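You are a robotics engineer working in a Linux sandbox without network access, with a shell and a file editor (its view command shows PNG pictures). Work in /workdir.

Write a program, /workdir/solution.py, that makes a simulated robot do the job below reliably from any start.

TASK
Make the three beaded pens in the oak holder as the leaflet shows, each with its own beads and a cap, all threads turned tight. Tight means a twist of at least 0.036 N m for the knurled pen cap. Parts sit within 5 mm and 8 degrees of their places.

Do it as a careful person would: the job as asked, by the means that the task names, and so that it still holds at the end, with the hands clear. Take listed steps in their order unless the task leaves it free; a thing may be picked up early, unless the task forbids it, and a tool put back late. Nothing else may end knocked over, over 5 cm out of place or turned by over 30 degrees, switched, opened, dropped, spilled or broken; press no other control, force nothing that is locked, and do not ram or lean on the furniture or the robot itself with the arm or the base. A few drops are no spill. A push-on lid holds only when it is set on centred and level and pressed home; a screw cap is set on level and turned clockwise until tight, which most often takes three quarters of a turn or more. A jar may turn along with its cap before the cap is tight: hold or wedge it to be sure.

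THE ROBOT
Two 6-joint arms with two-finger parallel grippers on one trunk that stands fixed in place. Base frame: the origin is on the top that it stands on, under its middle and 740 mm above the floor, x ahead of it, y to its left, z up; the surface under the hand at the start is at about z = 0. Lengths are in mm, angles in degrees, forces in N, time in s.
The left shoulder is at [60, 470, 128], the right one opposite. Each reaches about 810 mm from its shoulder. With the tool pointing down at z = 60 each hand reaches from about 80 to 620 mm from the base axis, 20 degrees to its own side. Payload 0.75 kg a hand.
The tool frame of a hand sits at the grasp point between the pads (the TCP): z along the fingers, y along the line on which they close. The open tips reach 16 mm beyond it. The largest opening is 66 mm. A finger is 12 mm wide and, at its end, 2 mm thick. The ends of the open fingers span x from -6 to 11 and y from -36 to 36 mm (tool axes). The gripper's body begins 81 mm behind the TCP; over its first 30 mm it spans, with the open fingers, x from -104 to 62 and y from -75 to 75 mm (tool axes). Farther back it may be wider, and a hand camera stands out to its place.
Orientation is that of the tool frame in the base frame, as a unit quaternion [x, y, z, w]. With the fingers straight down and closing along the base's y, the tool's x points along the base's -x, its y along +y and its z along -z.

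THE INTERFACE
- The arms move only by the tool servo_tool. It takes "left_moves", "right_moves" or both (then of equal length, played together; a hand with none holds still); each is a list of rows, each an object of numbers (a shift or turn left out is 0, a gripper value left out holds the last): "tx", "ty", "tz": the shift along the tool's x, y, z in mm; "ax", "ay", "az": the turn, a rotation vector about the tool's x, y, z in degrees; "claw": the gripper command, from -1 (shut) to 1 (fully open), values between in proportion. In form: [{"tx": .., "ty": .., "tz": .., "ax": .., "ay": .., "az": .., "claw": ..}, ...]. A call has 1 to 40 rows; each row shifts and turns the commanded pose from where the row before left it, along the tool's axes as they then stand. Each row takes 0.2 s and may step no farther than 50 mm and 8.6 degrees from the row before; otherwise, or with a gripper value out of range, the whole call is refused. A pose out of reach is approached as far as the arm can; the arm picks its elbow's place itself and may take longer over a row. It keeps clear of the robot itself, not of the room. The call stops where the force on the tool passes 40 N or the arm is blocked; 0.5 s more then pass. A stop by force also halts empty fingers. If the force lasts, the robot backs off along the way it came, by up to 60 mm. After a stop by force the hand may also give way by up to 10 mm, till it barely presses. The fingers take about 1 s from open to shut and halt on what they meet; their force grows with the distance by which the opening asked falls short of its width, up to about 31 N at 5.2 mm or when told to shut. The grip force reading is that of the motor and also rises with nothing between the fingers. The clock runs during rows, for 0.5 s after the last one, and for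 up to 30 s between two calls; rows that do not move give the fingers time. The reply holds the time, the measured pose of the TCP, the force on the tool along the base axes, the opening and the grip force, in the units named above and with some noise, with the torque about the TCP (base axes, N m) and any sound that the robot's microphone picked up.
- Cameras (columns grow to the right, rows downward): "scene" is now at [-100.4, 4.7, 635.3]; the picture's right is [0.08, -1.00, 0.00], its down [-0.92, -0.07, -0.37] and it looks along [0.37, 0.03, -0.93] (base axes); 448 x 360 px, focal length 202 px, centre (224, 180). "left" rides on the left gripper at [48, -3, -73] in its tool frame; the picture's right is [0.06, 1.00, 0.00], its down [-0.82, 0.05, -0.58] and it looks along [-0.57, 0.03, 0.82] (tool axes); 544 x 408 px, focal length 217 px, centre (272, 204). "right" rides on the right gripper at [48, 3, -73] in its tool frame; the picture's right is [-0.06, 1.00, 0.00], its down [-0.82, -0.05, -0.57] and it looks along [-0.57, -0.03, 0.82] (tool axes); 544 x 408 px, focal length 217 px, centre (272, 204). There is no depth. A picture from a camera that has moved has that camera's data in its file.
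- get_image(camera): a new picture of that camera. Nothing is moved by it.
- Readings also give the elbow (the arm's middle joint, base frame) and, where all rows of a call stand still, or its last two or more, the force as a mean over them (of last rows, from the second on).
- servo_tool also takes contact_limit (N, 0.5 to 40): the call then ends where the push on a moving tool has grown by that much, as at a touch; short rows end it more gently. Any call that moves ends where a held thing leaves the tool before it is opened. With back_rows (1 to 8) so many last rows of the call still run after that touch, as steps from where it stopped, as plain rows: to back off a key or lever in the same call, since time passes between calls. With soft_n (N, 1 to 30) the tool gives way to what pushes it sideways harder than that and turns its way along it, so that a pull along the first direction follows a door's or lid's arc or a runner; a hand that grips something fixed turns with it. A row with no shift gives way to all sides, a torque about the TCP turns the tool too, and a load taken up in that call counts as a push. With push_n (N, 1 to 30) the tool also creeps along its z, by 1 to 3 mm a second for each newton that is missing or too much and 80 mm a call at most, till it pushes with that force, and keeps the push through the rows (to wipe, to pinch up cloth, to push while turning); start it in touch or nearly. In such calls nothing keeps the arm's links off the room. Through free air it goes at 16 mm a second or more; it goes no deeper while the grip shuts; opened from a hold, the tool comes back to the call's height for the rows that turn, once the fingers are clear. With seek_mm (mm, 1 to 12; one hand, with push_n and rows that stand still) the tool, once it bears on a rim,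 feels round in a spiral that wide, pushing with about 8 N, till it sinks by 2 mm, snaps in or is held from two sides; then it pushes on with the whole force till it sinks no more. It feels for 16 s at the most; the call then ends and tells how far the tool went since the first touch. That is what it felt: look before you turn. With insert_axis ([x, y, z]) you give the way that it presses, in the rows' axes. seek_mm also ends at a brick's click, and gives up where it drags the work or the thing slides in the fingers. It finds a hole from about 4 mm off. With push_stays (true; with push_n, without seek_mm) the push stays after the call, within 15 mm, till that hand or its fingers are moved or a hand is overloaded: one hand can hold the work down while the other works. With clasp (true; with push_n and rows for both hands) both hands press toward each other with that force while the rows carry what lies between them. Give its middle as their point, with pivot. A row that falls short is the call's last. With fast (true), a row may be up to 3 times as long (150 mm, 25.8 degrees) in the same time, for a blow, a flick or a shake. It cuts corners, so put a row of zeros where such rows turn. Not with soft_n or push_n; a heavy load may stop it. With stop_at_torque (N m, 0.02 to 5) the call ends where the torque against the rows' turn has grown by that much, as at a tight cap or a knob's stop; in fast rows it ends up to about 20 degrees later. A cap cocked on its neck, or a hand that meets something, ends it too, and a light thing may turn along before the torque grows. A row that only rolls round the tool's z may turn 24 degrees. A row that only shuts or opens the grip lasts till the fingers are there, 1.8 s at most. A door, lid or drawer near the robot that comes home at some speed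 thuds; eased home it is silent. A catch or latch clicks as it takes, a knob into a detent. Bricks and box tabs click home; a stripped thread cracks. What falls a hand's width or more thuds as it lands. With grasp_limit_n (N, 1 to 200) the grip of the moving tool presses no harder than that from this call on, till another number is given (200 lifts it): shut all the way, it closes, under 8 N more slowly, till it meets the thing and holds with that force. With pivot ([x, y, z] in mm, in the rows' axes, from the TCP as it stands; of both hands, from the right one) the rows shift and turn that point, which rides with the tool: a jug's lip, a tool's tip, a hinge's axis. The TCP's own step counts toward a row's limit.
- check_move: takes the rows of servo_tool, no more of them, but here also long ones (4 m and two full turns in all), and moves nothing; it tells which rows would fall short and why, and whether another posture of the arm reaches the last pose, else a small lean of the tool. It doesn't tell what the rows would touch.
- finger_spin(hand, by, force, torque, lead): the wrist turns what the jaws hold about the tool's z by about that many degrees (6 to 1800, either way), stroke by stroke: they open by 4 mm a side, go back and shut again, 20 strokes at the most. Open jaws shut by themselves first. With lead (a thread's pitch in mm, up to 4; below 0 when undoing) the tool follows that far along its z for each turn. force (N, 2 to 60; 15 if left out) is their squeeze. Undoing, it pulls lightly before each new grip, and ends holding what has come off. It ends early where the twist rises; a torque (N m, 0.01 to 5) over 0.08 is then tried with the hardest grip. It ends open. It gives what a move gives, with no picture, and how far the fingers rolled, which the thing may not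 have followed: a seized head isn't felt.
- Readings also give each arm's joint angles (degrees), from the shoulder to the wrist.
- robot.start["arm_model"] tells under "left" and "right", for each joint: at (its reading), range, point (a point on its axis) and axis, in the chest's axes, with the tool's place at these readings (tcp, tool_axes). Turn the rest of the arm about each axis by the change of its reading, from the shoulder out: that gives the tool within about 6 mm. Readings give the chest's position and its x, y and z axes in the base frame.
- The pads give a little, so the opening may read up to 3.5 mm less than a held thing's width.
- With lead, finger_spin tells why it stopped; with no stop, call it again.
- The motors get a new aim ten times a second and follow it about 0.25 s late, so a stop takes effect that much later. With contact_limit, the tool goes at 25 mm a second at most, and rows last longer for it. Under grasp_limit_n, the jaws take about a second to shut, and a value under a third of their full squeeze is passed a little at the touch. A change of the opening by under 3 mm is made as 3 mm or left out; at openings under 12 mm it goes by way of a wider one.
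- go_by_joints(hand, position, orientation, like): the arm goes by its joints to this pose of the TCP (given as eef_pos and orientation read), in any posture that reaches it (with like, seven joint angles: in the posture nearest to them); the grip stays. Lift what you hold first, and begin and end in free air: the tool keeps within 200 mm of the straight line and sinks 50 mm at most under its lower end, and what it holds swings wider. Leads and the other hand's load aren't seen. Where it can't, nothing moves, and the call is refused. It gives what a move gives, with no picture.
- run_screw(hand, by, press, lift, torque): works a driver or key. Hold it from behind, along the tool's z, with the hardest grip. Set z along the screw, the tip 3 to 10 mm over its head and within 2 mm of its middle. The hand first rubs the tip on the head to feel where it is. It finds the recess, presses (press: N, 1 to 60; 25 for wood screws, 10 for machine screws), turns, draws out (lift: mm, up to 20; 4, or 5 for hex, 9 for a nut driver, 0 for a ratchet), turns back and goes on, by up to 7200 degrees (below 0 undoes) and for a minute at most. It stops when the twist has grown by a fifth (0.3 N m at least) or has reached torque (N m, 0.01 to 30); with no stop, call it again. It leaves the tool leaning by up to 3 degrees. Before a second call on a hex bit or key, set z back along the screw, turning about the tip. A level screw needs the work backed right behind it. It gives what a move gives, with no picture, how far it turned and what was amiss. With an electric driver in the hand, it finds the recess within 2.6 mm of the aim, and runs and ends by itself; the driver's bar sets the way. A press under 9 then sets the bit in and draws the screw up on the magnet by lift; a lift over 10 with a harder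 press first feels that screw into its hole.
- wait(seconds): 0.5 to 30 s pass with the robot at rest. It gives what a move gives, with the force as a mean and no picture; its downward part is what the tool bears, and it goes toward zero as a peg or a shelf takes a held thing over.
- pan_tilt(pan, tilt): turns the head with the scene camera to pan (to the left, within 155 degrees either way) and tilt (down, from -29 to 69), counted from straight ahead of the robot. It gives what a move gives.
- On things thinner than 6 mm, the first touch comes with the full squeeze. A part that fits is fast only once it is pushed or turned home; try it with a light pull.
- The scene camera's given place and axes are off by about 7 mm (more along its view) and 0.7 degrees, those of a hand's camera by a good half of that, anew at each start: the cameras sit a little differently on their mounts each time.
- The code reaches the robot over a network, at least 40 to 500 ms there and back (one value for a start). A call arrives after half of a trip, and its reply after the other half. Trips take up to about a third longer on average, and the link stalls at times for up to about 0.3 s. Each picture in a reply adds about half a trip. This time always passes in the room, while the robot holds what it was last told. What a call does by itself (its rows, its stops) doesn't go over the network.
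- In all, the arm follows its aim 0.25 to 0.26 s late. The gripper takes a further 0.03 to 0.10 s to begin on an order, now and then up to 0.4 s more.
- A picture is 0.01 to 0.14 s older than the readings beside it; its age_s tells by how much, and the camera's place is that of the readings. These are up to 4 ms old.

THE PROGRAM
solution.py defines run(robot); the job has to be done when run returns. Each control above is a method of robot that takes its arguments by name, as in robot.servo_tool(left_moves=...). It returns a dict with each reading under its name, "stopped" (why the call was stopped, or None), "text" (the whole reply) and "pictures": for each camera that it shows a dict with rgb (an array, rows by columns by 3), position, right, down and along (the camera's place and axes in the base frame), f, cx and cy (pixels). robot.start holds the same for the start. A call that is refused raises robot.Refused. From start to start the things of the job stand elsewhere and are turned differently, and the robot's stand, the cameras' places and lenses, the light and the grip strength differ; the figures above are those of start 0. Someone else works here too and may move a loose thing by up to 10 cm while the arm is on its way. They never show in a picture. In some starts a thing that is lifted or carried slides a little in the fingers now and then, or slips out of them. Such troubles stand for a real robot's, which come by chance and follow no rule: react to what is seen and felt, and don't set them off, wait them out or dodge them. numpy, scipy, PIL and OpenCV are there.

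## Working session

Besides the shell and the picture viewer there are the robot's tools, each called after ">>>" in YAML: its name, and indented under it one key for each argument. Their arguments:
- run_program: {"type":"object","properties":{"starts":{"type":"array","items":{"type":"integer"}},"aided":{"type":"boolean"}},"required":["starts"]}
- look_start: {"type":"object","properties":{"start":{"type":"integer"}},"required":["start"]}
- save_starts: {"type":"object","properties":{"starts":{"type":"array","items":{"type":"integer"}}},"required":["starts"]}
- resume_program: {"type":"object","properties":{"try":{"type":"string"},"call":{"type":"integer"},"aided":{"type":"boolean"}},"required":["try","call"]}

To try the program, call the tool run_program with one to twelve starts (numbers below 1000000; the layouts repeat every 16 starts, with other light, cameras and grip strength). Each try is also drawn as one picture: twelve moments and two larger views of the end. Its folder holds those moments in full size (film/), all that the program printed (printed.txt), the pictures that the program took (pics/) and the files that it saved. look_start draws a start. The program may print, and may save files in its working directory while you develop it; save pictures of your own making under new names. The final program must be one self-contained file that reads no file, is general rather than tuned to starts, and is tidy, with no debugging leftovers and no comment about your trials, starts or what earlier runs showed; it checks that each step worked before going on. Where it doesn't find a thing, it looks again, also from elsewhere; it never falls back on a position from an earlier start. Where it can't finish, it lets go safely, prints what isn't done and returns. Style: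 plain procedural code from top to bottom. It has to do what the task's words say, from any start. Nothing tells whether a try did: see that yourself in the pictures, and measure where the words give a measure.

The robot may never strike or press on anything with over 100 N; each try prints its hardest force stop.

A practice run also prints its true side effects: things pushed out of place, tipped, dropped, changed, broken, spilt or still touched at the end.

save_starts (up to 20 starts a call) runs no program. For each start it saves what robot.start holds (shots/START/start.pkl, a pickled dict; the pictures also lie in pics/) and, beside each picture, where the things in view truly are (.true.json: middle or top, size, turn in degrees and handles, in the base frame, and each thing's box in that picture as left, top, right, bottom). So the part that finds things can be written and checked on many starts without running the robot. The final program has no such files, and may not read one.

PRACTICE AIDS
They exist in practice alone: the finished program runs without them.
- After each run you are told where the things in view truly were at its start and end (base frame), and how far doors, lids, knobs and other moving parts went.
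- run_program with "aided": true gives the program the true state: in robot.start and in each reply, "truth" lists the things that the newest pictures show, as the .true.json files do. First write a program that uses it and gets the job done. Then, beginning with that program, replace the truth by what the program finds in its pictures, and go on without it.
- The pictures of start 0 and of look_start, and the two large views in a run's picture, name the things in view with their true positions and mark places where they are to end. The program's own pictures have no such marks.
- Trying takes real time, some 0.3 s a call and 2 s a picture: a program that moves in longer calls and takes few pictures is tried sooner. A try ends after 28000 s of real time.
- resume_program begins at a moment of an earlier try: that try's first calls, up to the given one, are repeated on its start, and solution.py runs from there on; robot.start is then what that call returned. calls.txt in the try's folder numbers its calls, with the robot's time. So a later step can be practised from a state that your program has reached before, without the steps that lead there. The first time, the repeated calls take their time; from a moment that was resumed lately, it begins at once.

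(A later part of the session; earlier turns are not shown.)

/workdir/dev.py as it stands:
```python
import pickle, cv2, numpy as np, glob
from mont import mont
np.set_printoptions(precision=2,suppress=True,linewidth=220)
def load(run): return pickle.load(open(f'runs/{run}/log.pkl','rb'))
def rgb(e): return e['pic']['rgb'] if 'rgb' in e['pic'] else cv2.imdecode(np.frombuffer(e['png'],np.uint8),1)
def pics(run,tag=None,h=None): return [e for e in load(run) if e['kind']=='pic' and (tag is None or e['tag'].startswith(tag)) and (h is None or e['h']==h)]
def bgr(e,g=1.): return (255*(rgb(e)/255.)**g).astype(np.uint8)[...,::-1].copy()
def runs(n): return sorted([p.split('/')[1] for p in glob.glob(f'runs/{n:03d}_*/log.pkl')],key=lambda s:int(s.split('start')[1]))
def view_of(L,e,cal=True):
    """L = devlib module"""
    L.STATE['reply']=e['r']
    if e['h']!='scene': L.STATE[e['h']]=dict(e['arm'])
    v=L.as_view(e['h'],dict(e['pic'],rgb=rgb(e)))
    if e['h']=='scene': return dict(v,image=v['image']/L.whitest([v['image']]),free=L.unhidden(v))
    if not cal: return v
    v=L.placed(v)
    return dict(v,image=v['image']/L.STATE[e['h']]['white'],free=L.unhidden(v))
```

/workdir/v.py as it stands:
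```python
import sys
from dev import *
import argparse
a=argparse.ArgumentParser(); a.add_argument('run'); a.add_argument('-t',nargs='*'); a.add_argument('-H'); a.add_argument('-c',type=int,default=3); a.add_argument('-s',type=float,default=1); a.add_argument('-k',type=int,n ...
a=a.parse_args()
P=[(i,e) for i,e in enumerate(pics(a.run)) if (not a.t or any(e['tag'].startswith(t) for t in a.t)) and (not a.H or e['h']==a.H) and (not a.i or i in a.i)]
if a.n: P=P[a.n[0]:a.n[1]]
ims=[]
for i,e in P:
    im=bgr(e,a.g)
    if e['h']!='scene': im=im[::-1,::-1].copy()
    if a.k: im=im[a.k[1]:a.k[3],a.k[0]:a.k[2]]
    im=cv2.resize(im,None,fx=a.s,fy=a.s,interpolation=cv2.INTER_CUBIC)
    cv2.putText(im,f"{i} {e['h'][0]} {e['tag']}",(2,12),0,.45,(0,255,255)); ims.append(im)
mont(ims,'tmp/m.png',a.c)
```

>>> run_program:
  starts: [0,13]
  aided: true

```text
start 0: the program ran to its end; ended at 882 s after 442 calls; force stops 0; side effects: none; picture: runs/026_start0/film.png
truly, at the start (base frame, mm): oak pen holder middle [284.0, -17.0, 23.0], turned -175.0 degrees; pink pen blank middle [363.0, 225.0, 82.0], turned -94.0 degrees; purple round bead middle [323.0, -270.0, 16.0], turned 143.0 degrees; white cube bead middle [396.0, -215.0, 16.0], turned -116.0 degrees; orange faceted bead middle [182.0, -293.0, 16.0], turned 152.0 degrees; teal pen blank middle [370.0, 345.0, 82.0], turned -94.0 degrees; yellow cube bead middle [422.0, -310.0, 16.0], turned -155.0 degrees; black round bead middle [377.0, -176.0, 16.0], turned -142.0 degrees; purple pen blank middle [367.0, 285.0, 82.0], turned -94.0 degrees; pink round bead middle [258.0, -182.0, 16.0], turned 67.0 degrees; blue cube bead middle [264.0, -127.0, 16.0], turned 49.0 degrees; brown round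 bead middle [305.0, -196.0, 16.0], turned -90.0 degrees; bead board middle [305.0, -224.0, 7.0], turned -90.0 degrees; brown round bead middle [375.0, -252.0, 16.0], turned -90.0 degrees; brown round bead middle [235.0, -251.0, 16.0], turned -90.0 degrees; pen blank board middle [307.0, 289.0, 23.0], turned -94.0 degrees
truly, at the end (base frame, mm): oak pen holder middle [284.0, -17.0, 23.0], turned -175.0 degrees; purple round bead middle [344.0, -12.0, 98.0], turned 116.0 degrees; white cube bead middle [344.0, -12.0, 114.0], turned -59.0 degrees; black round bead middle [284.0, -17.0, 130.0], turned -150.0 degrees; purple pen blank middle [225.0, -22.0, 74.0], turned -155.0 degrees; green faceted bead middle [225.0, -22.0, 98.0], turned 130.0 degrees; pink round bead middle [225.0, -23.0, 114.0], turned 10.0 degrees; blue cube bead middle [225.0, -22.0, 130.0], turned -41.0 degrees; yellow tie-dyed t-shirt middle [256.0, 571.0, 34.0], its own corners (two of the hem, then the upper outer ends) [[336.0, 579.0, 2.0], [264.0, 568.0, 1.0], [207.0, 669.0, 1.0], [311.0, 495.0, 1.0]], the middle of its top edge [168.0, 595.0, 8.0], 20% lying open; pen blank board middle [306.0, 289.0, 23.0], turned -94.0 degrees; brown round bead middle [375.0, -252.0, 16.0], turned -90.0 degrees; bead board middle [305.0, -224.0, 7.0], turned -90.0 degrees; brown round bead middle [305.0, -196.0, 16.0], turned -90.0 degrees

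start 13: the program ran to its end; ended at 1428 s after 762 calls; force stops 0; side effects: none; picture: runs/026_start13/film.png
truly, at the start (base frame, mm): oak pen holder middle [383.0, 60.0, 23.0], turned -36.0 degrees; pink pen blank middle [405.0, 220.0, 82.0], turned -90.0 degrees; purple round bead middle [448.0, -83.0, 9.0], turned 18.0 degrees; teal pen blank middle [405.0, 340.0, 82.0], turned -90.0 degrees; yellow cube bead middle [338.0, -107.0, 8.0], turned -7.0 degrees; black round bead middle [364.0, -262.0, 16.0], turned -118.0 degrees; purple pen blank middle [405.0, 280.0, 82.0], turned -90.0 degrees; green faceted bead middle [235.0, -360.0, 8.0], turned -153.0 degrees; pink round bead middle [397.0, -375.0, 8.0], turned -81.0 degrees; knurled pen cap middle [250.0, 290.0, 16.0], turned -71.0 degrees; brown round bead middle [345.0, -202.0, 16.0], turned -90.0 degrees; bead board middle [345.0, -230.0, 7.0], turned -90.0 degrees; brown round bead middle [275.0, -257.0, 16.0], turned -90.0 degrees; brown round bead middle [415.0, -257.0, 16.0], turned -90.0 degrees; pen blank board middle [345.0, 280.0, 23.0], turned -90.0 degrees; beaded pen leaflet middle [612.0, 29.0, 133.0], turned -87.0 degrees
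truly, at the end (base frame, mm): oak pen holder middle [383.0, 61.0, 23.0], turned -36.0 degrees; pink pen blank middle [334.0, 95.0, 74.0], turned 41.0 degrees; purple round bead middle [333.0, 94.0, 98.0], turned 118.0 degrees; teal pen blank middle [383.0, 61.0, 74.0], turned -129.0 degrees; yellow cube bead middle [383.0, 61.0, 98.0], turned -140.0 degrees; purple pen blank middle [433.0, 26.0, 74.0], turned -66.0 degrees; knurled pen cap middle [250.0, 290.0, 16.0], turned -71.0 degrees; yellow tie-dyed t-shirt middle [306.0, 571.0, 34.0], its own corners (two of the hem, then the upper outer ends) [[385.0, 579.0, 2.0], [314.0, 568.0, 1.0], [257.0, 669.0, 1.0], [360.0, 495.0, 1.0]], the middle of its top edge [218.0, 595.0, 8.0], 20% lying open; pen blank board middle [345.0, 280.0, 23.0], turned -90.0 degrees; brown round bead middle [275.0, -257.0, 16.0], turned -90.0 degrees; brown round bead middle [415.0, -257.0, 16.0], turned -90.0 degrees; bead board middle [345.0, -230.0, 7.0], turned -90.0 degrees; brown round bead middle [345.0, -202.0, 16.0], turned -90.0 degrees
the left hand has no way to [295. 572.  82.]
the left hand has no way to [272. 544.  82.]
```

```bash
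cd /workdir && grep -v "found\|holder\|rod terms\| pen \|insert" runs/026_start0/out.txt | sed 's/array//g; s/np.float64//g; s/  */ /g' | cut -c1-170 | sed -n '8,75p'; tail -1 runs/026_start0/out.txt
```

```text
 398.2 examine purple [ 320.75 -269.25 16.2 ] clear 0.94 colour 1.0 [-0.03 0.08 1. ] 0.79 [0. 0. 1.] ('err', ([0.23, 0.09, 0.2 ]), 0)
 401.5 hover [0.1 0.1 0. ] 0.92 1.0 grip [ 0. 515.8 29. ]
 404.3 arrive 1 [-0.34 0.31 -0.24]
 406.0 grip round 16.8
 416.8 in hand [2.96 0.09 9.98] 1.17 1.0 [-0.07 0.16 0.98] 0.46
 416.8 in hand [ 3. -0. 10.] 1.19 1.0 [-0.07 0.16 0.98] 0.46
 416.8 in hand [ 2.97 -0.14 9.98] 1.14 1.0 [0.09 0.15 0.98] 0.32
 416.8 rod [ 1.4 0.6 140.7] 1.79 yaw 120.0 lean 29.08
 428.9 arrive 5 [-0.03 0.16 -0.96]
 430.5 dip 8 10.1 [347.14 -17.41 151.92]
 432.1 dip 12 11.9 [347.44 -16.72 150.12]
 433.9 dip 16 15.69 [347.55 -16.91 146.33]
 439.2 THREADED purple 1.04 1.0 [0.1 0.2 0. ] ('err', ([-0.23, 0.57, -1. ]), 1)
 455.6 examine yellow [ 419.7 -309. 16.6] clear 1.14 colour 1.0 [0. 0. 1.] 0.71 [0. 0. 1.] ('err', ([0.31, 0.67, 0.6 ]), 0)
 458.9 hover [0.1 0.1 0. ] 1.22 1.0 grip [ 0. 295.8 29. ]
 461.6 arrive 1 [0.11 0.73 0.43]
 463.4 grip cube 15.2
 479.4 in hand [ 3.48 -1.43 10.27] 0.95 1.0 [0.14 0.22 0.97] 0.35
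 479.4 in hand [ 3.29 -1.87 10.16] 0.97 1.0 [0.33 0.09 0.94] 0.63
 479.4 in hand [ 3.51 -1.01 10.28] 0.92 1.0 [0.14 0.22 0.97] 0.35
 479.4 rod [ 0.2 -0.5 142.6] 1.6 yaw 100.0 lean 28.9
 484.8 arrive 2 [-0.28 -0.01 -0.62]
 486.3 dip 8 7.49 [285.56 -24.23 156.8 ]
 487.9 dip 12 10.99 [285.45 -24.03 153.3 ]
 489.5 dip 16 16.77 [284.85 -24.03 147.52]
 494.8 THREADED yellow 1.08 1.0 [ 0.2 -0.2 0. ] ('err', ([-1. , 0.28, -1. ]), 0)
 505.4 examine green [ 180.1 -148.5 19.2] clear 0.95 colour 0.99 [0. 0. 1.] 0.72 [0. 0. 1.] ('err', ([0.19, 0.38, 3.2 ]), 0)
 507.8 hover [-0.2 -0.2 0. ] 1.05 1.0 grip [ 0. 475.2 29. ]
 510.7 arrive 1 [ 0.16 0.53 -1.09]
 512.5 grip faceted 18.4
 521.8 in hand [ 2.12 -0. 9.52] 1.22 0.98 [-0.03 0.42 0.91] 0.23
 521.8 in hand [ 2.13 -0.1 9.51] 1.19 0.99 [0.09 0. 1. ] 0.51
 521.8 in hand [ 2.21 -0.2 9.57] 1.04 0.99 [-0.07 0.16 0.98] 0.21
 521.8 rod [ 0.3 -1. 143. ] 1.52 yaw 90.0 lean 28.92
 535.9 arrive 6 [ 0.13 -0.31 -0.11]
 537.4 dip 8 7.87 [223.22 -27.56 157.33]
 539.0 dip 12 14.16 [223.38 -28.96 151.04]
 540.6 dip 16 18.74 [223.08 -28.57 146.46]
 546.0 THREADED green 0.98 0.99 [-0.3 0.1 0. ] ('err', ([ 0.24, -0.02, -1. ]), 0)
 557.0 examine white [ 393.7 -214. 15.4] clear 1.25 colour 1.0 [0. 0. 1.] 0.81 [0. 0. 1.] ('err', ([ 0. , 0.58, -0.6 ]), 0)
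 559.5 hover [-0.1 0.3 0. ] 1.24 1.0 grip [ 0. 424.2 29. ]
 564.4 arrive 2 [-0.56 -0.21 0.48]
 566.2 grip cube 15.2
 576.6 in hand [ 4.44 -0.67 10.81] 1.03 1.0 [ 0.07 -0.05 1. ] 0.45
 576.6 in hand [ 3.88 -0.35 10.49] 0.99 1.0 [0.09 0. 1. ] 0.59
 576.6 in hand [ 4.27 -0.33 10.71] 1.0 1.0 [0.09 0.15 0.98] 0.42
 576.6 rod [ 0.8 0. 141.5] 1.93 yaw 120.0 lean 29.16
 588.5 arrive 5 [-0.21 0.07 -0.25]
 590.0 dip 8 9.1 [347.74 -18.42 154.41]
 591.6 dip 12 15.3 [347.53 -18.91 148.22]
 593.1 dip 16 16.2 [348.65 -17.72 147.32]
 598.7 THREADED white 1.26 1.0 [0.2 0.4 0. ] ('err', ([-0.23, 0.57, -1. ]), 0)
 610.2 examine red [ 191.7 -208.7 17. ] clear 1.07 colour 1.0 [0. 0. 1.] 0.74 [0. 0. 1.] ('err', ([-0.02, 0.22, 1. ]), 0)
 612.6 hover [ 0. -0.1 0. ] 1.06 1.0 grip [ 0. 175.2 29. ]
 615.5 arrive 1 [-0.56 0.35 0.09]
 617.3 grip faceted 18.4
 628.5 in hand [1.92 0.09 9.41] 1.1 1.0 [-0.07 0.16 0.98] 0.29
 628.5 in hand [1.74 0.06 9.31] 1.19 1.0 [0.05 0.07 1. ] 0.53
 628.5 in hand [ 1.93 -0.01 9.42] 1.04 1.0 [-0.14 0.1 0.98] 0.28
 628.5 rod [ 0. -0.3 141.9] 1.79 yaw 100.0 lean 28.68
 649.0 arrive 9 [ 0.18 -0.03 -0.55]
 650.6 dip 8 6.79 [283.87 -22.04 156.89]
 652.1 dip 12 10.28 [284.17 -21.85 153.4 ]
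 653.7 dip 16 15.97 [284.17 -21.95 147.71]
 659.2 THREADED red 0.93 1.0 [-0.9 -0.4 0. ] ('err', ([ 0. , 0.28, -1. ]), 0)
 667.8 examine pink [ 255.6 -180.5 15.2] clear 1.14 colour 1.0 [0. 0. 1.] 0.79 [0. 0. 1.] ('err', ([-0.21, 0.63, -0.8 ]), 0)
 672.9 hover [ 0.2 -0.3 0. ] 1.13 1.0 grip [ 0. 502.2 29. ]
 677.9 arrive 2 [-0.19 0.63 0.01]
 881.8 real 328.52 cpu 25.94 pics 141 moves 290
```

```bash
cd /workdir && grep "TROUB\|THREAD\|examine\|lying\| rod \[\|text\|look at pen\| pen [a-z]* \[\|tight" runs/026_start13/out.txt | sed 's/array//g; s/np.float64//g; s/  */ /g' | cut -c1-170; tail -1 runs/026_start13/out.txt
```

```text
 173.3 pen pink [398.12 221.25 0. ] 0.84 ('err', ([ -0.03, -0.07, -82. ]), 0)
 173.3 pen teal [295. 571.88 0. ] 0.69 ('err', ([-101.73, 230.57, -82. ]), 0)
 173.3 pen purple [396.25 281.25 0. ] 0.92 ('err', ([ -1.19, -0.06, -82. ]), 0)
 191.2 look at pen pink [ 0.2 -0.2 -1.5] 1.6 ('err', ([ 0.17, -0.27, -1.5 ]), 0)
 232.9 look at pen pink [ 0.6 0.7 -0.7] 2.11 ('err', ([-0.28, -0.4 , -0.7 ]), 0)
 232.9 TROUBLE the left hand has no way to [295. 572. 82.]
 239.7 look at pen teal [-4.4 -5.2 2.3] 0.64 ('err', ([ -23.42, -285.8 , -5.7 ]), 0)
 314.6 pen teal [272.5 543.75 0. ] 0.75 ('err', ([-124.23, 202.44, -82. ]), 0)
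 314.6 pen purple [396.25 281.25 0. ] 0.91 ('err', ([ -1.19, -0.06, -82. ]), 0)
 314.6 TROUBLE the left hand has no way to [272. 544. 82.]
 327.3 look at pen teal [-6.8 -6.8 -2.6] 0.66 ('err', ([ -25.64, -287.58, -10.6 ]), 0)
 402.8 pen teal [396.25 341.25 0. ] 0.72 ('err', ([ -0.48, -0.06, -82. ]), 0)
 402.8 pen purple [396.25 281.25 0. ] 0.92 ('err', ([ -1.19, -0.06, -82. ]), 0)
 417.3 look at pen teal [ 0.7 0.1 -1.1] 2.1 ('err', ([ 0.22, 0.04, -1.1 ]), 0)
 461.1 look at pen teal [-0.6 0.1 -0.4] 1.91 ('err', ([-0.78, -0.27, -0.4 ]), 0)
 467.9 look at pen purple [ 1.3 0. -0.8] 2.71 ('err', ([ 0.11, -0.06, -0.8 ]), 0)
 500.6 look at pen purple [ 0.4 0.2 -0.4] 2.0 ('err', ([-0.41, -0.43, -0.4 ]), 0)
 520.8 examine purple [443.6 -81.85 8. ] clear 1.0 colour 1.0 [-0.74 0.45 0.5 ] 0.3 [0. 0. 1.] ('err', ([-1.15, -0.7 , -1. ]), 120)
 557.7 examine purple [ 312.7 -304.7 14.6] clear 0.86 colour 1.0 [0. 0. 1.] 0.65 [0. 0. 1.] ('err', ([-3.69, -0.01, -1.4 ]), 180)
 583.4 rod [ 1.7 1.1 142.2] 1.46 yaw 40.0 lean 29.36
 610.8 THREADED purple 0.99 1.0 [1.4 0.8 0. ] ('err', ([-0.9, -0.1, -1. ]), 180)
 621.7 examine yellow [ 333.1 -107.5 13.6] clear 0.95 colour 0.98 [0.75 0.43 0.5 ] -0.02 [0. 0. 1.] ('err', ([-1.94, -1.04, 5.6 ]), 90)
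 632.2 lying [ 333.2 -106.6 7. ] 1.03 [-0.1 -0.99 0. ] 0.36 ('err', ([-1.84, -0.14, -1. ]), 90)
 666.7 examine yellow [ 309.6 -301.4 16.4] clear 1.2 colour 1.0 [0. 0. 1.] 0.73 [0. 0. 1.] ('err', ([-3.76, 0.33, 0.4 ]), 180)
 691.2 rod [ 0.7 0.8 142.2] 1.4 yaw 40.0 lean 28.78
 718.8 THREADED yellow 1.06 1.0 [1. 1.1 0. ] ('err', ([-0.35, -1.36, -1. ]), 180)
 731.1 examine green [ 230.65 -360.2 8.8 ] clear 0.93 colour 0.98 [-0.03 0.08 1. ] 0.63 [0. 0. 1.] ('err', ([-4.4 , 0.46, 0.8 ]), 0)
 753.7 rod [ 0.7 0.6 141.1] 1.7 yaw 90.0 lean 29.1
 781.4 THREADED green 0.9 1.0 [ 0.5 -0.3 0. ] ('err', ([-0.81, -0.63, -1. ]), 0)
 800.9 examine white [ 493.1 -328.2 7.4] clear 0.92 colour 0.95 [0.1 0.49 0.87] -0.0 [0. 0. 1.] ('err', ([-3.57, -1.65, -0.6 ]), 90)
 813.5 lying [ 493.1 -328.2 6.8] 0.85 [-0.9 -0.43 0. ] 0.56 ('err', ([-3.57, -1.65, -1.2 ]), 90)
 846.6 examine white [ 310.9 -304.5 17.2] clear 1.24 colour 1.0 [-0.19 0.54 0.82] -0.05 [0. 0. 1.] ('err', ([-3.49, 0.22, 1.2 ]), 90)
 856.5 lying [ 310.7 -304.2 16.4] 1.16 [0.03 1. 0. ] 0.51 ('err', ([-3.69, 0.52, 0.4 ]), 90)
 890.5 examine white [ 312.6 -306.4 16.6] clear 1.22 colour 0.99 [0. 0. 1.] 0.72 [0. 0. 1.] ('err', ([-3.82, 0.29, 0.6 ]), 0)
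 912.7 rod [ 1. 1.1 141.1] 1.3 yaw 40.0 lean 28.73
 942.5 rod [ 3.8 3.3 142.2] 1.21 yaw 40.0 lean 28.73
 971.6 rod [ 1.3 1.4 142.6] 1.34 yaw 40.0 lean 28.73
1002.4 rod [ 1.7 1.3 142.3] 1.43 yaw 40.0 lean 28.73
1029.9 THREADED white 1.25 1.0 [0.5 0.1 0. ] ('err', ([ 0.1 , -0.09, -1. ]), 1)
1041.7 examine red [ 174. -307.05 11.2 ] clear 1.02 colour 1.0 [0. 0. 1.] 0.58 [0. 0. 1.] ('err', ([-4.43, 1.28, 3.2 ]), 0)
1072.2 rod [ 0.6 1.1 141.5] 1.34 yaw 40.0 lean 29.22
1101.8 THREADED red 0.87 1.0 [1.9 0.4 0. ] ('err', ([-1.36, -0.37, -1. ]), 0)
1112.9 examine pink [ 393. -374.3 7.2] clear 0.81 colour 1.0 [-0.03 0.08 1. ] 0.59 [0. 0. 1.] ('err', ([-4.22, -0.56, -0.8 ]), 180)
1137.3 rod [ 0.4 0.8 141.5] 1.67 yaw 90.0 lean 29.12
1165.5 THREADED pink 1.02 1.0 [1.5 0.2 0. ] ('err', ([-1.81, -0.64, -1. ]), 179)
1179.7 examine orange [ 173.25 -346.9 12.2 ] clear 0.9 colour 0.92 [-0.03 0.08 1. ] 0.58 [0. 0. 1.] ('err', ([-3.65, 1.45, 4.2 ]), 0)
1203.4 rod [ 1. 0.4 141.1] 1.36 yaw 40.0 lean 28.61
1231.2 THREADED orange 0.8 1.0 [-1. -1. 0.] ('err', ([ 1.08, 0.93, -1. ]), 1)
1242.4 examine black [ 359.2 -261.1 16.8] clear 0.88 colour 0.97 [ 0. -0.09 1. ] 0.54 [0. 0. 1.] ('err', ([-3.68, 0.04, 0.8 ]), 0)
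1264.6 rod [ 0.9 1.2 141.5] 1.82 yaw 40.0 lean 29.07
1292.9 THREADED black 1.23 0.95 [0.2 1.9 0. ] ('err', ([-0.35, -1.36, -1. ]), 0)
1303.2 examine blue [ 457.1 -273.8 14.6] clear 1.05 colour 0.98 [-0.03 0.08 1. ] 0.63 [0. 0. 1.] ('err', ([-2.93, -0.81, -1.4 ]), 0)
1334.3 rod [ 1.3 0.3 140.8] 1.37 yaw 80.0 lean 28.88
1365.0 rod [ 1.1 0.9 141.1] 1.44 yaw 90.0 lean 28.88
1394.8 rod [ 1.6 1.5 142.6] 1.42 yaw 80.0 lean 28.88
1422.7 THREADED blue 1.17 1.0 [2.3 2.8 0. ] ('err', ([-2.79, -2.65, -1. ]), 1)
1428.0 real 600.38 cpu 50.03 pics 223 moves 527
```

```bash
cd /workdir && python v.py 026_start13 -t "rod pink white" "rod purple blue" "rod teal yellow" -c 6 -g .8 -k 200 130 340 310 -s 2 -n 0 18; grep "arrive\|dip\|in hand" runs/026_start13/out.txt | sed 's/array//g; s/np.float64//g; s/  */ /g' | awk '$1>912 && $1<1030 || $1>1330' | cut -c1-100
```

```text
 912.7 in hand [ 2.04 -1.96 9.47] 0.97 0.58 [ 0.42 -0.05 0.91] 0.03
 912.7 in hand [ 2.16 -1.97 9.54] 1.08 0.55 [ 0.42 -0.05 0.91] 0.04
 912.7 in hand [2.61 0.68 9.79] 0.94 0.67 [-0.07 -0.05 1. ] 0.15
 931.4 arrive 9 [-1.57 -1.45 0.28]
 932.7 dip 8 4.29 [324.99 90.85 159.42]
 934.2 dip 12 4.5 [325.09 92.55 159.21]
 942.5 in hand [2.18 0.79 9.56] 0.77 0.66 [0.25 0.24 0.94] 0.03
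 942.5 in hand [ 2.09 -2.04 9.51] 1.04 0.53 [-0.53 0.47 0.71] 0.18
 942.5 in hand [2.43 0.63 9.68] 0.95 0.67 [0.29 0.31 0.91] -0.06
 961.3 arrive 9 [ 1.42 0.62 -0.83]
 962.7 dip 8 2.9 [329.96 95.22 160.8 ]
 964.1 dip 12 2.9 [330.47 95.72 160.79]
 971.6 in hand [ 2.07 -0.76 9.49] 0.8 0.64 [0.39 0.17 0.91] 0.01
 971.6 in hand [ 2.13 -0.84 9.53] 0.94 0.63 [ 0.12 -0.12 0.98] 0.08
 971.6 in hand [ 2.22 -1.91 9.58] 1.06 0.45 [-0.53 0.47 0.71] 0.22
 990.8 arrive 9 [1.63 0.9 2.65]
 992.2 dip 8 3.4 [327.68 93.42 164.19]
 993.7 dip 12 3.71 [328.68 94.02 163.88]
1002.4 in hand [2.82 0.09 9.9 ] 0.62 0.57 [-0.35 -0.36 0.87] -0.02
1002.4 in hand [ 2.28 -1.98 9.61] 0.89 0.45 [-0.44 0.47 0.77] 0.18
1002.4 in hand [ 2.28 -1.98 9.6 ] 1.06 0.43 [-0.66 0.26 0.71] 0.21
1021.3 arrive 9 [-1.37 -0.84 -1.51]
1022.6 dip 8 8.46 [325.16 90.42 154.65]
1024.0 dip 12 13.04 [325.34 90.89 150.08]
1025.4 dip 16 19.1 [325.53 90.85 144.01]
1334.3 in hand [ 2.36 -1.9 9.65] 1.05 1.0 [ 0.25 -0.05 0.97] 0.46
1334.3 in hand [2.62 2.81 9.8 ] 1.01 0.99 [-0.34 0.03 0.94] 0.5
1334.3 in hand [ 2.36 -1.9 9.65] 0.99 1.0 [ 0.25 -0.05 0.97] 0.5
1353.3 arrive 9 [1.42 0.81 0.18]
1354.6 dip 8 6.38 [429.39 20.32 156.92]
1356.1 dip 12 6.48 [429.69 20.62 156.81]
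1357.5 dip 16 6.5 [430.49 21.53 156.79]
1365.0 in hand [ 2.21 -1.9 9.57] 1.04 1.0 [0.17 0. 0.98] 0.37
1365.0 in hand [ 2.12 -1.9 9.51] 1.03 1.0 [0.26 0. 0.97] 0.49
1365.0 in hand [ 2.23 -2. 9.54] 0.99 1.0 [0.26 0. 0.97] 0.5
1384.3 arrive 9 [ 2.78 -0.66 0.42]
1385.7 dip 8 5.66 [432.54 18.7 158.15]
1387.1 dip 12 5.77 [433.45 20.91 158.05]
1394.8 in hand [ 2.26 -1.89 9.61] 1.05 1.0 [ 0.25 -0.05 0.97] 0.49
1394.8 in hand [2.83 2.98 9.92] 1.03 1.0 [-0.42 -0.06 0.91] 0.49
1394.8 in hand [2.47 3.36 9.72] 0.98 0.98 [-0.42 0.03 0.91] 0.52
1413.5 arrive 9 [-1.07 -0.54 -0.13]
1414.9 dip 8 6.67 [425.91 21.9 158.12]
1416.3 dip 12 6.88 [426.61 22.5 157.91]
1417.7 dip 16 16.02 [426.06 22.45 148.76]
```

View /workdir/tmp/m.png

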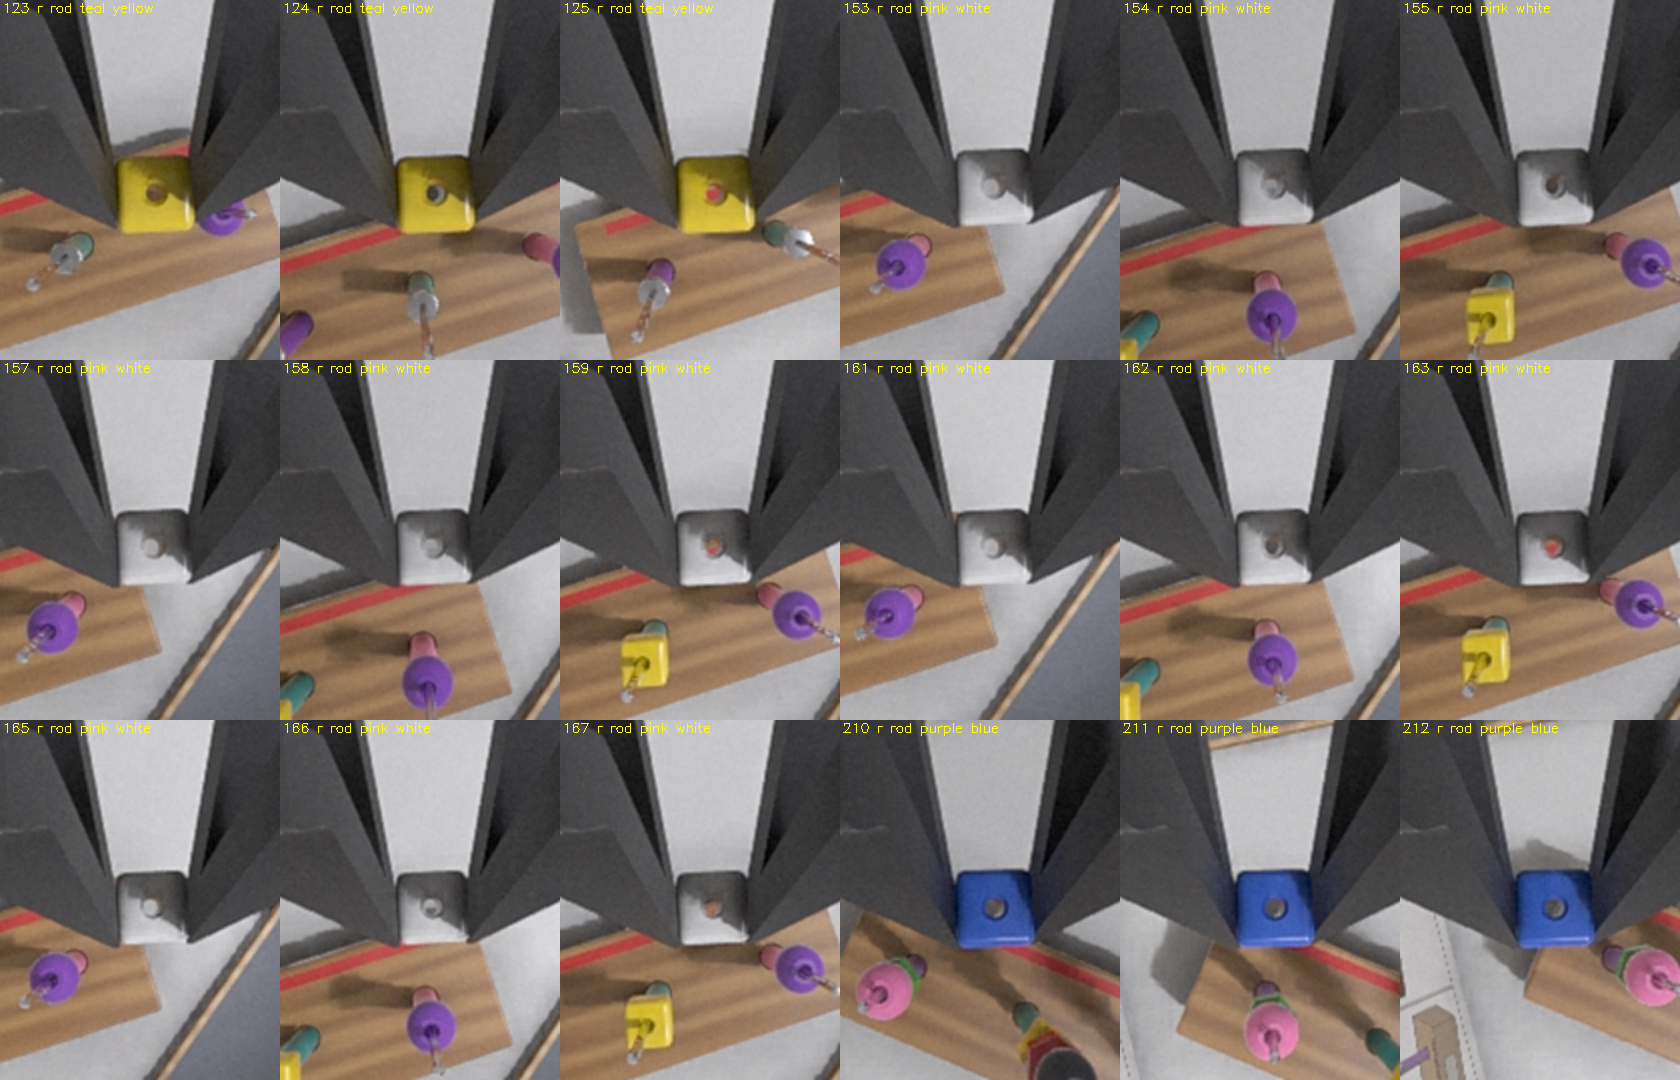

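```bash
cd /workdir; ls; wc -l src/*.py; cat src/a_arm.py
```

```text
an1.py
an2.py
an3.py
an4.py
an5.py
an6.py
build.py
crop.py
d.py
dev.py
devlib.py
exp.py
exp_head.py
kin.py
lib0.py
lib1.py
mock.py
mont.py
out.txt
pics
runs
shots
solution.py
src
start0
t1.py
t2.py
t3.py
t4.py
t5.py
t6.py
t7.py
t8.py
t9.py
tab.py
tmp
v.py
vis0.py
  263 src/a_arm.py
   98 src/b_room.py
  372 src/c_see.py
  152 src/d_parts.py
   43 src/dev_log.py
   98 src/e_survey.py
  174 src/f_pick.py
   96 src/g_pens.py
   83 src/h_thread.py
   35 src/j_run.py
 1414 total
from itertools import combinations

import cv2
import numpy as np
from scipy import ndimage
from scipy.optimize import least_squares
from scipy.spatial.transform import Rotation

# The leaflet's pens from left to right, seen from the holder's red stripe, each with its beads from the bottom up.
DESIGN = dict(pink=('purple', 'white', 'orange'), teal=('yellow', 'red', 'black'), purple=('green', 'pink', 'blue'))


# ---------------------------------------------------------------- geometry

UP = np.array([0., 0, 1])
YAWS = np.arange(0, 360, 10)


class Trouble(Exception):
    """A step did not work."""


class NoWay(Trouble):
    """The hand has no room for a step."""


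def turn(vector):
    return Rotation.from_rotvec(vector, degrees=True).as_matrix()


def turn_of(matrix):
    return Rotation.from_matrix(matrix).as_rotvec(degrees=True)


def rot_y(angle):
    c, s = np.cos(np.radians(angle)), np.sin(np.radians(angle))
    return np.array([[c, 0, s], [0, 1, 0], [-s, 0, c]])


def rot_z(angle):
    c, s = np.cos(np.radians(angle)), np.sin(np.radians(angle))
    return np.array([[c, -s, 0], [s, c, 0], [0, 0, 1]])


def level(angle):
    """The level unit vector with this heading."""
    return rot_z(angle)[:, 0]


def norm(v):
    return np.linalg.norm(v, axis=-1)


def unit(v):
    return v / np.maximum(norm(v), 1e-9)[..., None]


def heading(v):
    return np.degrees(np.arctan2(v[1], v[0]))


def wrap(angle):
    return (angle + 180) % 360 - 180


def grid(*ranges):
    """All combinations of the given values, one to a row."""
    return np.stack(np.meshgrid(*ranges, indexing='ij'), -1).reshape(-1, len(ranges)).astype(float)


def grip_axes(yaw, lean=0.):
    """Fingers down, the camera's side towards the heading yaw, and the tips leaning that way."""
    return rot_z(yaw) @ rot_y(-lean) @ np.diag([1., -1, -1])


# ---------------------------------------------------------------- the arms

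HANDS = ('left', 'right')
SIDE = {'left': 1, 'right': -1}
SHOULDER = {hand: np.array([60., 470 * SIDE[hand], 128]) for hand in HANDS}
LOWEST = np.array([-150., -95, 24, -160, 15, -166])
HIGHEST = np.array([150., 75, 165, 160, 120, 166])
FRICTION = np.array([.26, .57, .42, .15, .16, .3])  # degrees by which a moving joint trails its aim
STATE = {}


def outward(hand, place):
    return heading(place[:2] - SHOULDER[hand][:2])


def forward(hand, q):
    """Pose of the tool at the joint angles q."""
    s = -SIDE[hand]
    axes = rot_z(s * q[0]) @ rot_y(q[1])
    place = SHOULDER[hand] + axes @ [60, 0, 300]
    axes = axes @ rot_y(q[2])
    place = place + axes[:, 2] * 300
    axes = axes @ rot_z(s * q[3]) @ rot_y(q[4]) @ rot_z(s * q[5])
    return place + axes[:, 2] * 200, axes


def inverse(hand, place, axes):
    """Joint angles for a pose of the tool; beyond reach, those of the stretched arm."""
    s = -SIDE[hand]
    wrist = place - axes[:, 2] * 200 - SHOULDER[hand]
    span, upper, bend = norm(wrist), np.hypot(60, 300), heading([300, 60])
    elbow = np.degrees(np.arccos(np.clip((span ** 2 - upper ** 2 - 300 ** 2) / (600 * upper), -1, 1)))
    lift = np.degrees(np.arccos(np.clip((span ** 2 + upper ** 2 - 300 ** 2) / (2 * upper * span), -1, 1)))
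    q1, q2 = heading([wrist[2], norm(wrist[:2])]) - lift - bend, elbow + bend
    m = (rot_z(heading(wrist)) @ rot_y(q1 + q2)).T @ axes
    q3, q4, q5 = heading(m[:, 2]), np.degrees(np.arccos(np.clip(m[2, 2], -1, 1))), heading([-m[2, 0], m[2, 1]])
    return np.array([s * heading(wrist), q1, q2, s * q3, q4, s * q5])


def joints_for(hand, place, axes):
    """The joint readings at which the tool truly has this pose."""
    return inverse(hand, place - STATE[hand]['shift'], axes) - STATE[hand]['zero']


def true_pose(hand, q):
    place, axes = forward(hand, q + STATE[hand]['zero'])
    return place + STATE[hand]['shift'], axes


def leeway(q):
    """Degrees left to the nearest joint limit, or until the elbow stands out too far to the side."""
    elbow = -306 * np.sin(np.radians(q[1] + 11)) * np.sin(np.radians(q[0]))
    return min((q - LOWEST).min(), (HIGHEST - q).min(), (55 - elbow) / 5)


def read_pose(hand):
    reply = STATE['reply']
    return np.array(reply[hand + '_eef_pos'], float), Rotation.from_quat(reply[hand + '_orientation']).as_matrix()


def read_joints(hand):
    return inverse(hand, *read_pose(hand))


def pose(hand):
    return true_pose(hand, read_joints(hand))


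def opening(hand):
    return STATE['reply'][hand + '_opening']


def reset_aim(hand, aim):
    """Give the arm a known aim, from which later rows count."""
    place, axes = forward(hand, aim)
    STATE['reply'] = STATE['robot'].go_by_joints(hand=hand, position=place.tolist(), like=list(STATE['reply'][hand + '_joint angles']),
                                                 orientation=Rotation.from_matrix(axes).as_quat().tolist())
    STATE[hand]['aim'] = aim


def follow(hand, aims, width=None):
    """Send the arm's aim along a list of joint angles."""
    arm, rows = STATE[hand], []
    place, axes = forward(hand, arm['aim'])
    for q in aims:
        next_place, next_axes = forward(hand, q)
        shift, swing = next_place - place, turn_of(axes.T @ next_axes)
        parts = int(max(norm(shift) / 48, abs(swing[2]) / 23 if norm(shift) + norm(swing[:2]) < 1e-6 else norm(swing) / 8.4)) + 1
        for _ in range(parts):
            step = np.r_[axes.T @ shift, swing] / parts
            rows.append(dict(zip(('tx', 'ty', 'tz', 'ax', 'ay', 'az'), map(float, step.round(6)))))
            axes = axes @ turn(swing / parts)
        place = next_place
    if width is not None:
        rows[0]['claw'] = float(np.clip(width / 33 - 1, -1, 1))
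    for first in range(0, len(rows), 40):
        STATE['reply'] = STATE['robot'].servo_tool(**{hand + '_moves': rows[first:first + 40]})
        log_move(hand, aims, first + 40 >= len(rows))  #DEV
        if STATE['reply']['stopped']:
            arm['aim'] = read_joints(hand)
            raise Trouble('the %s arm was stopped: %s' % (hand, STATE['reply']['stopped']))
        if 'out of reach' in STATE['reply']['text']:
            reset_aim(hand, read_joints(hand) + sag(hand, read_joints(hand)))
            raise Trouble('the %s arm fell short of its aim' % hand)
    arm['aim'] = aims[-1]


def sag(hand, q):
    """By how much the aim has to lead the joints to carry the arm's weight."""
    return STATE[hand]['sag'] - [0, np.sin(np.radians(q[1] + 11)), 0, 0, 0, 0]


def drive(hand, path, width=None):
    """Move the joints along a path. The aim leads them by what weight and friction take."""
    aims, way, last = [], np.zeros(6), read_joints(hand)
    for q in path:
        way, last = np.clip(way + (q - last) / .2, -1, 1), q
        aims.append(q + sag(hand, q) + FRICTION * way)
    follow(hand, aims, width)
    log_drive(hand, path, way)  #DEV


def set_jaws(hand, width):
    """Open or shut the fingers with the arm at rest."""
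    drive(hand, [read_joints(hand)] * 4, width)


def arrive(hand, goal, run_up, tolerance):
    """Come to joint angles precisely: always by the same run-up, each time with a better aim."""
    start = goal + run_up
    aim = goal + sag(hand, goal) - FRICTION * np.clip(run_up / .4, -1, 1)
    for attempt in range(9):
        back = STATE[hand]['aim'] if attempt else start + sag(hand, start)
        top = start + sag(hand, start)
        follow(hand, [(back + top) / 2, top, top] + [top + (aim - top) * t for t in (.35, .7, 1)])
        miss = pose(hand)[0] - true_pose(hand, goal)[0]
        if norm(miss[:2]) < tolerance and abs(miss[2]) < 1.3:
            break
        aim = aim + np.clip(goal - read_joints(hand), -.6, .6) * (.9 if norm(miss) > 1.5 else .5)
    out('arrive', attempt + 1, miss)  #DEV
    if norm(miss) > 4:
        raise Trouble('the %s hand does not get to its place' % hand)


def straight(hand, start, end, step):
    """Joint angles along the straight way of the tool between two sets of joint angles."""
    (p0, r0), (p1, r1) = forward(hand, start), forward(hand, end)
    swing = turn_of(r0.T @ r1)
    count = int(max(norm(p1 - p0) / step, norm(swing) / 7)) + 1
    return [inverse(hand, p0 + (p1 - p0) * t, r0 @ turn(swing * t)) for t in np.arange(1, count + 1) / count]


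def by_joints(hand, start, end, bow=0):
    """Joint angles along the way on which all joints turn evenly, with a soft start and end. The waist may bow out on it."""
    def at(t):
        return start + (end - start) * t - [bow * np.sin(np.pi * t), 0, 0, 0, 0, 0]
    poses = [forward(hand, at(t)) for t in np.linspace(0, 1, 9)]
    pace = max(max(norm(b[0] - a[0]) / 28, norm(turn_of(a[1].T @ b[1])) / 5.6) for a, b in zip(poses, poses[1:]))
    return [at(t - np.sin(2 * np.pi * t) / (5 * np.pi)) for t in np.linspace(0, 1, int(8 * pace) + 3)[1:]]


def upward(hand, q, height):
    """Joint angles from q up to a height: straight, or where the joints don't allow that, by one joint alone."""
    path = [q]
    for _ in range(25):
        place, axes = true_pose(hand, path[-1])
        rise = min(20, height - place[2])
        if rise < 1:
            break
        turned = np.degrees(rise / max(norm(place[:2] - SHOULDER[hand][:2]), 300)) * np.eye(6)
        options = [joints_for(hand, place + rise * UP, axes), path[-1] - turned[1], path[-1] - 2 * turned[2]]
        options = [q for q in options if leeway(q) > min(0, leeway(path[-1])) - .01 and np.abs(q - path[-1]).max() < 15]
        path += options[:1]
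    return path


def begin(robot):
    """Start from a known aim of both arms, with nothing measured yet."""
    STATE.update(robot=robot, reply=robot.start, blocks={}, parts={}, done={}, busy=None, chance=np.random.default_rng(0))
    for hand in HANDS:
        place, axes = read_pose(hand)
        STATE[hand] = dict(zero=np.zeros(6), shift=np.zeros(3), sag=np.array([0, -.2, -.4, 0, -.2, 0]),
                           eye=MOUNT[hand][0], eye_axes=MOUNT[hand][1], load=np.zeros((0, 3)), origin=None,
                           eye_shift=robot.start['pictures'][hand]['position'] - place - axes @ MOUNT[hand][0])
    for hand in HANDS:
        place, axes = read_pose(hand)
        reset_aim(hand, inverse(hand, place + 20 * UP, axes))
```

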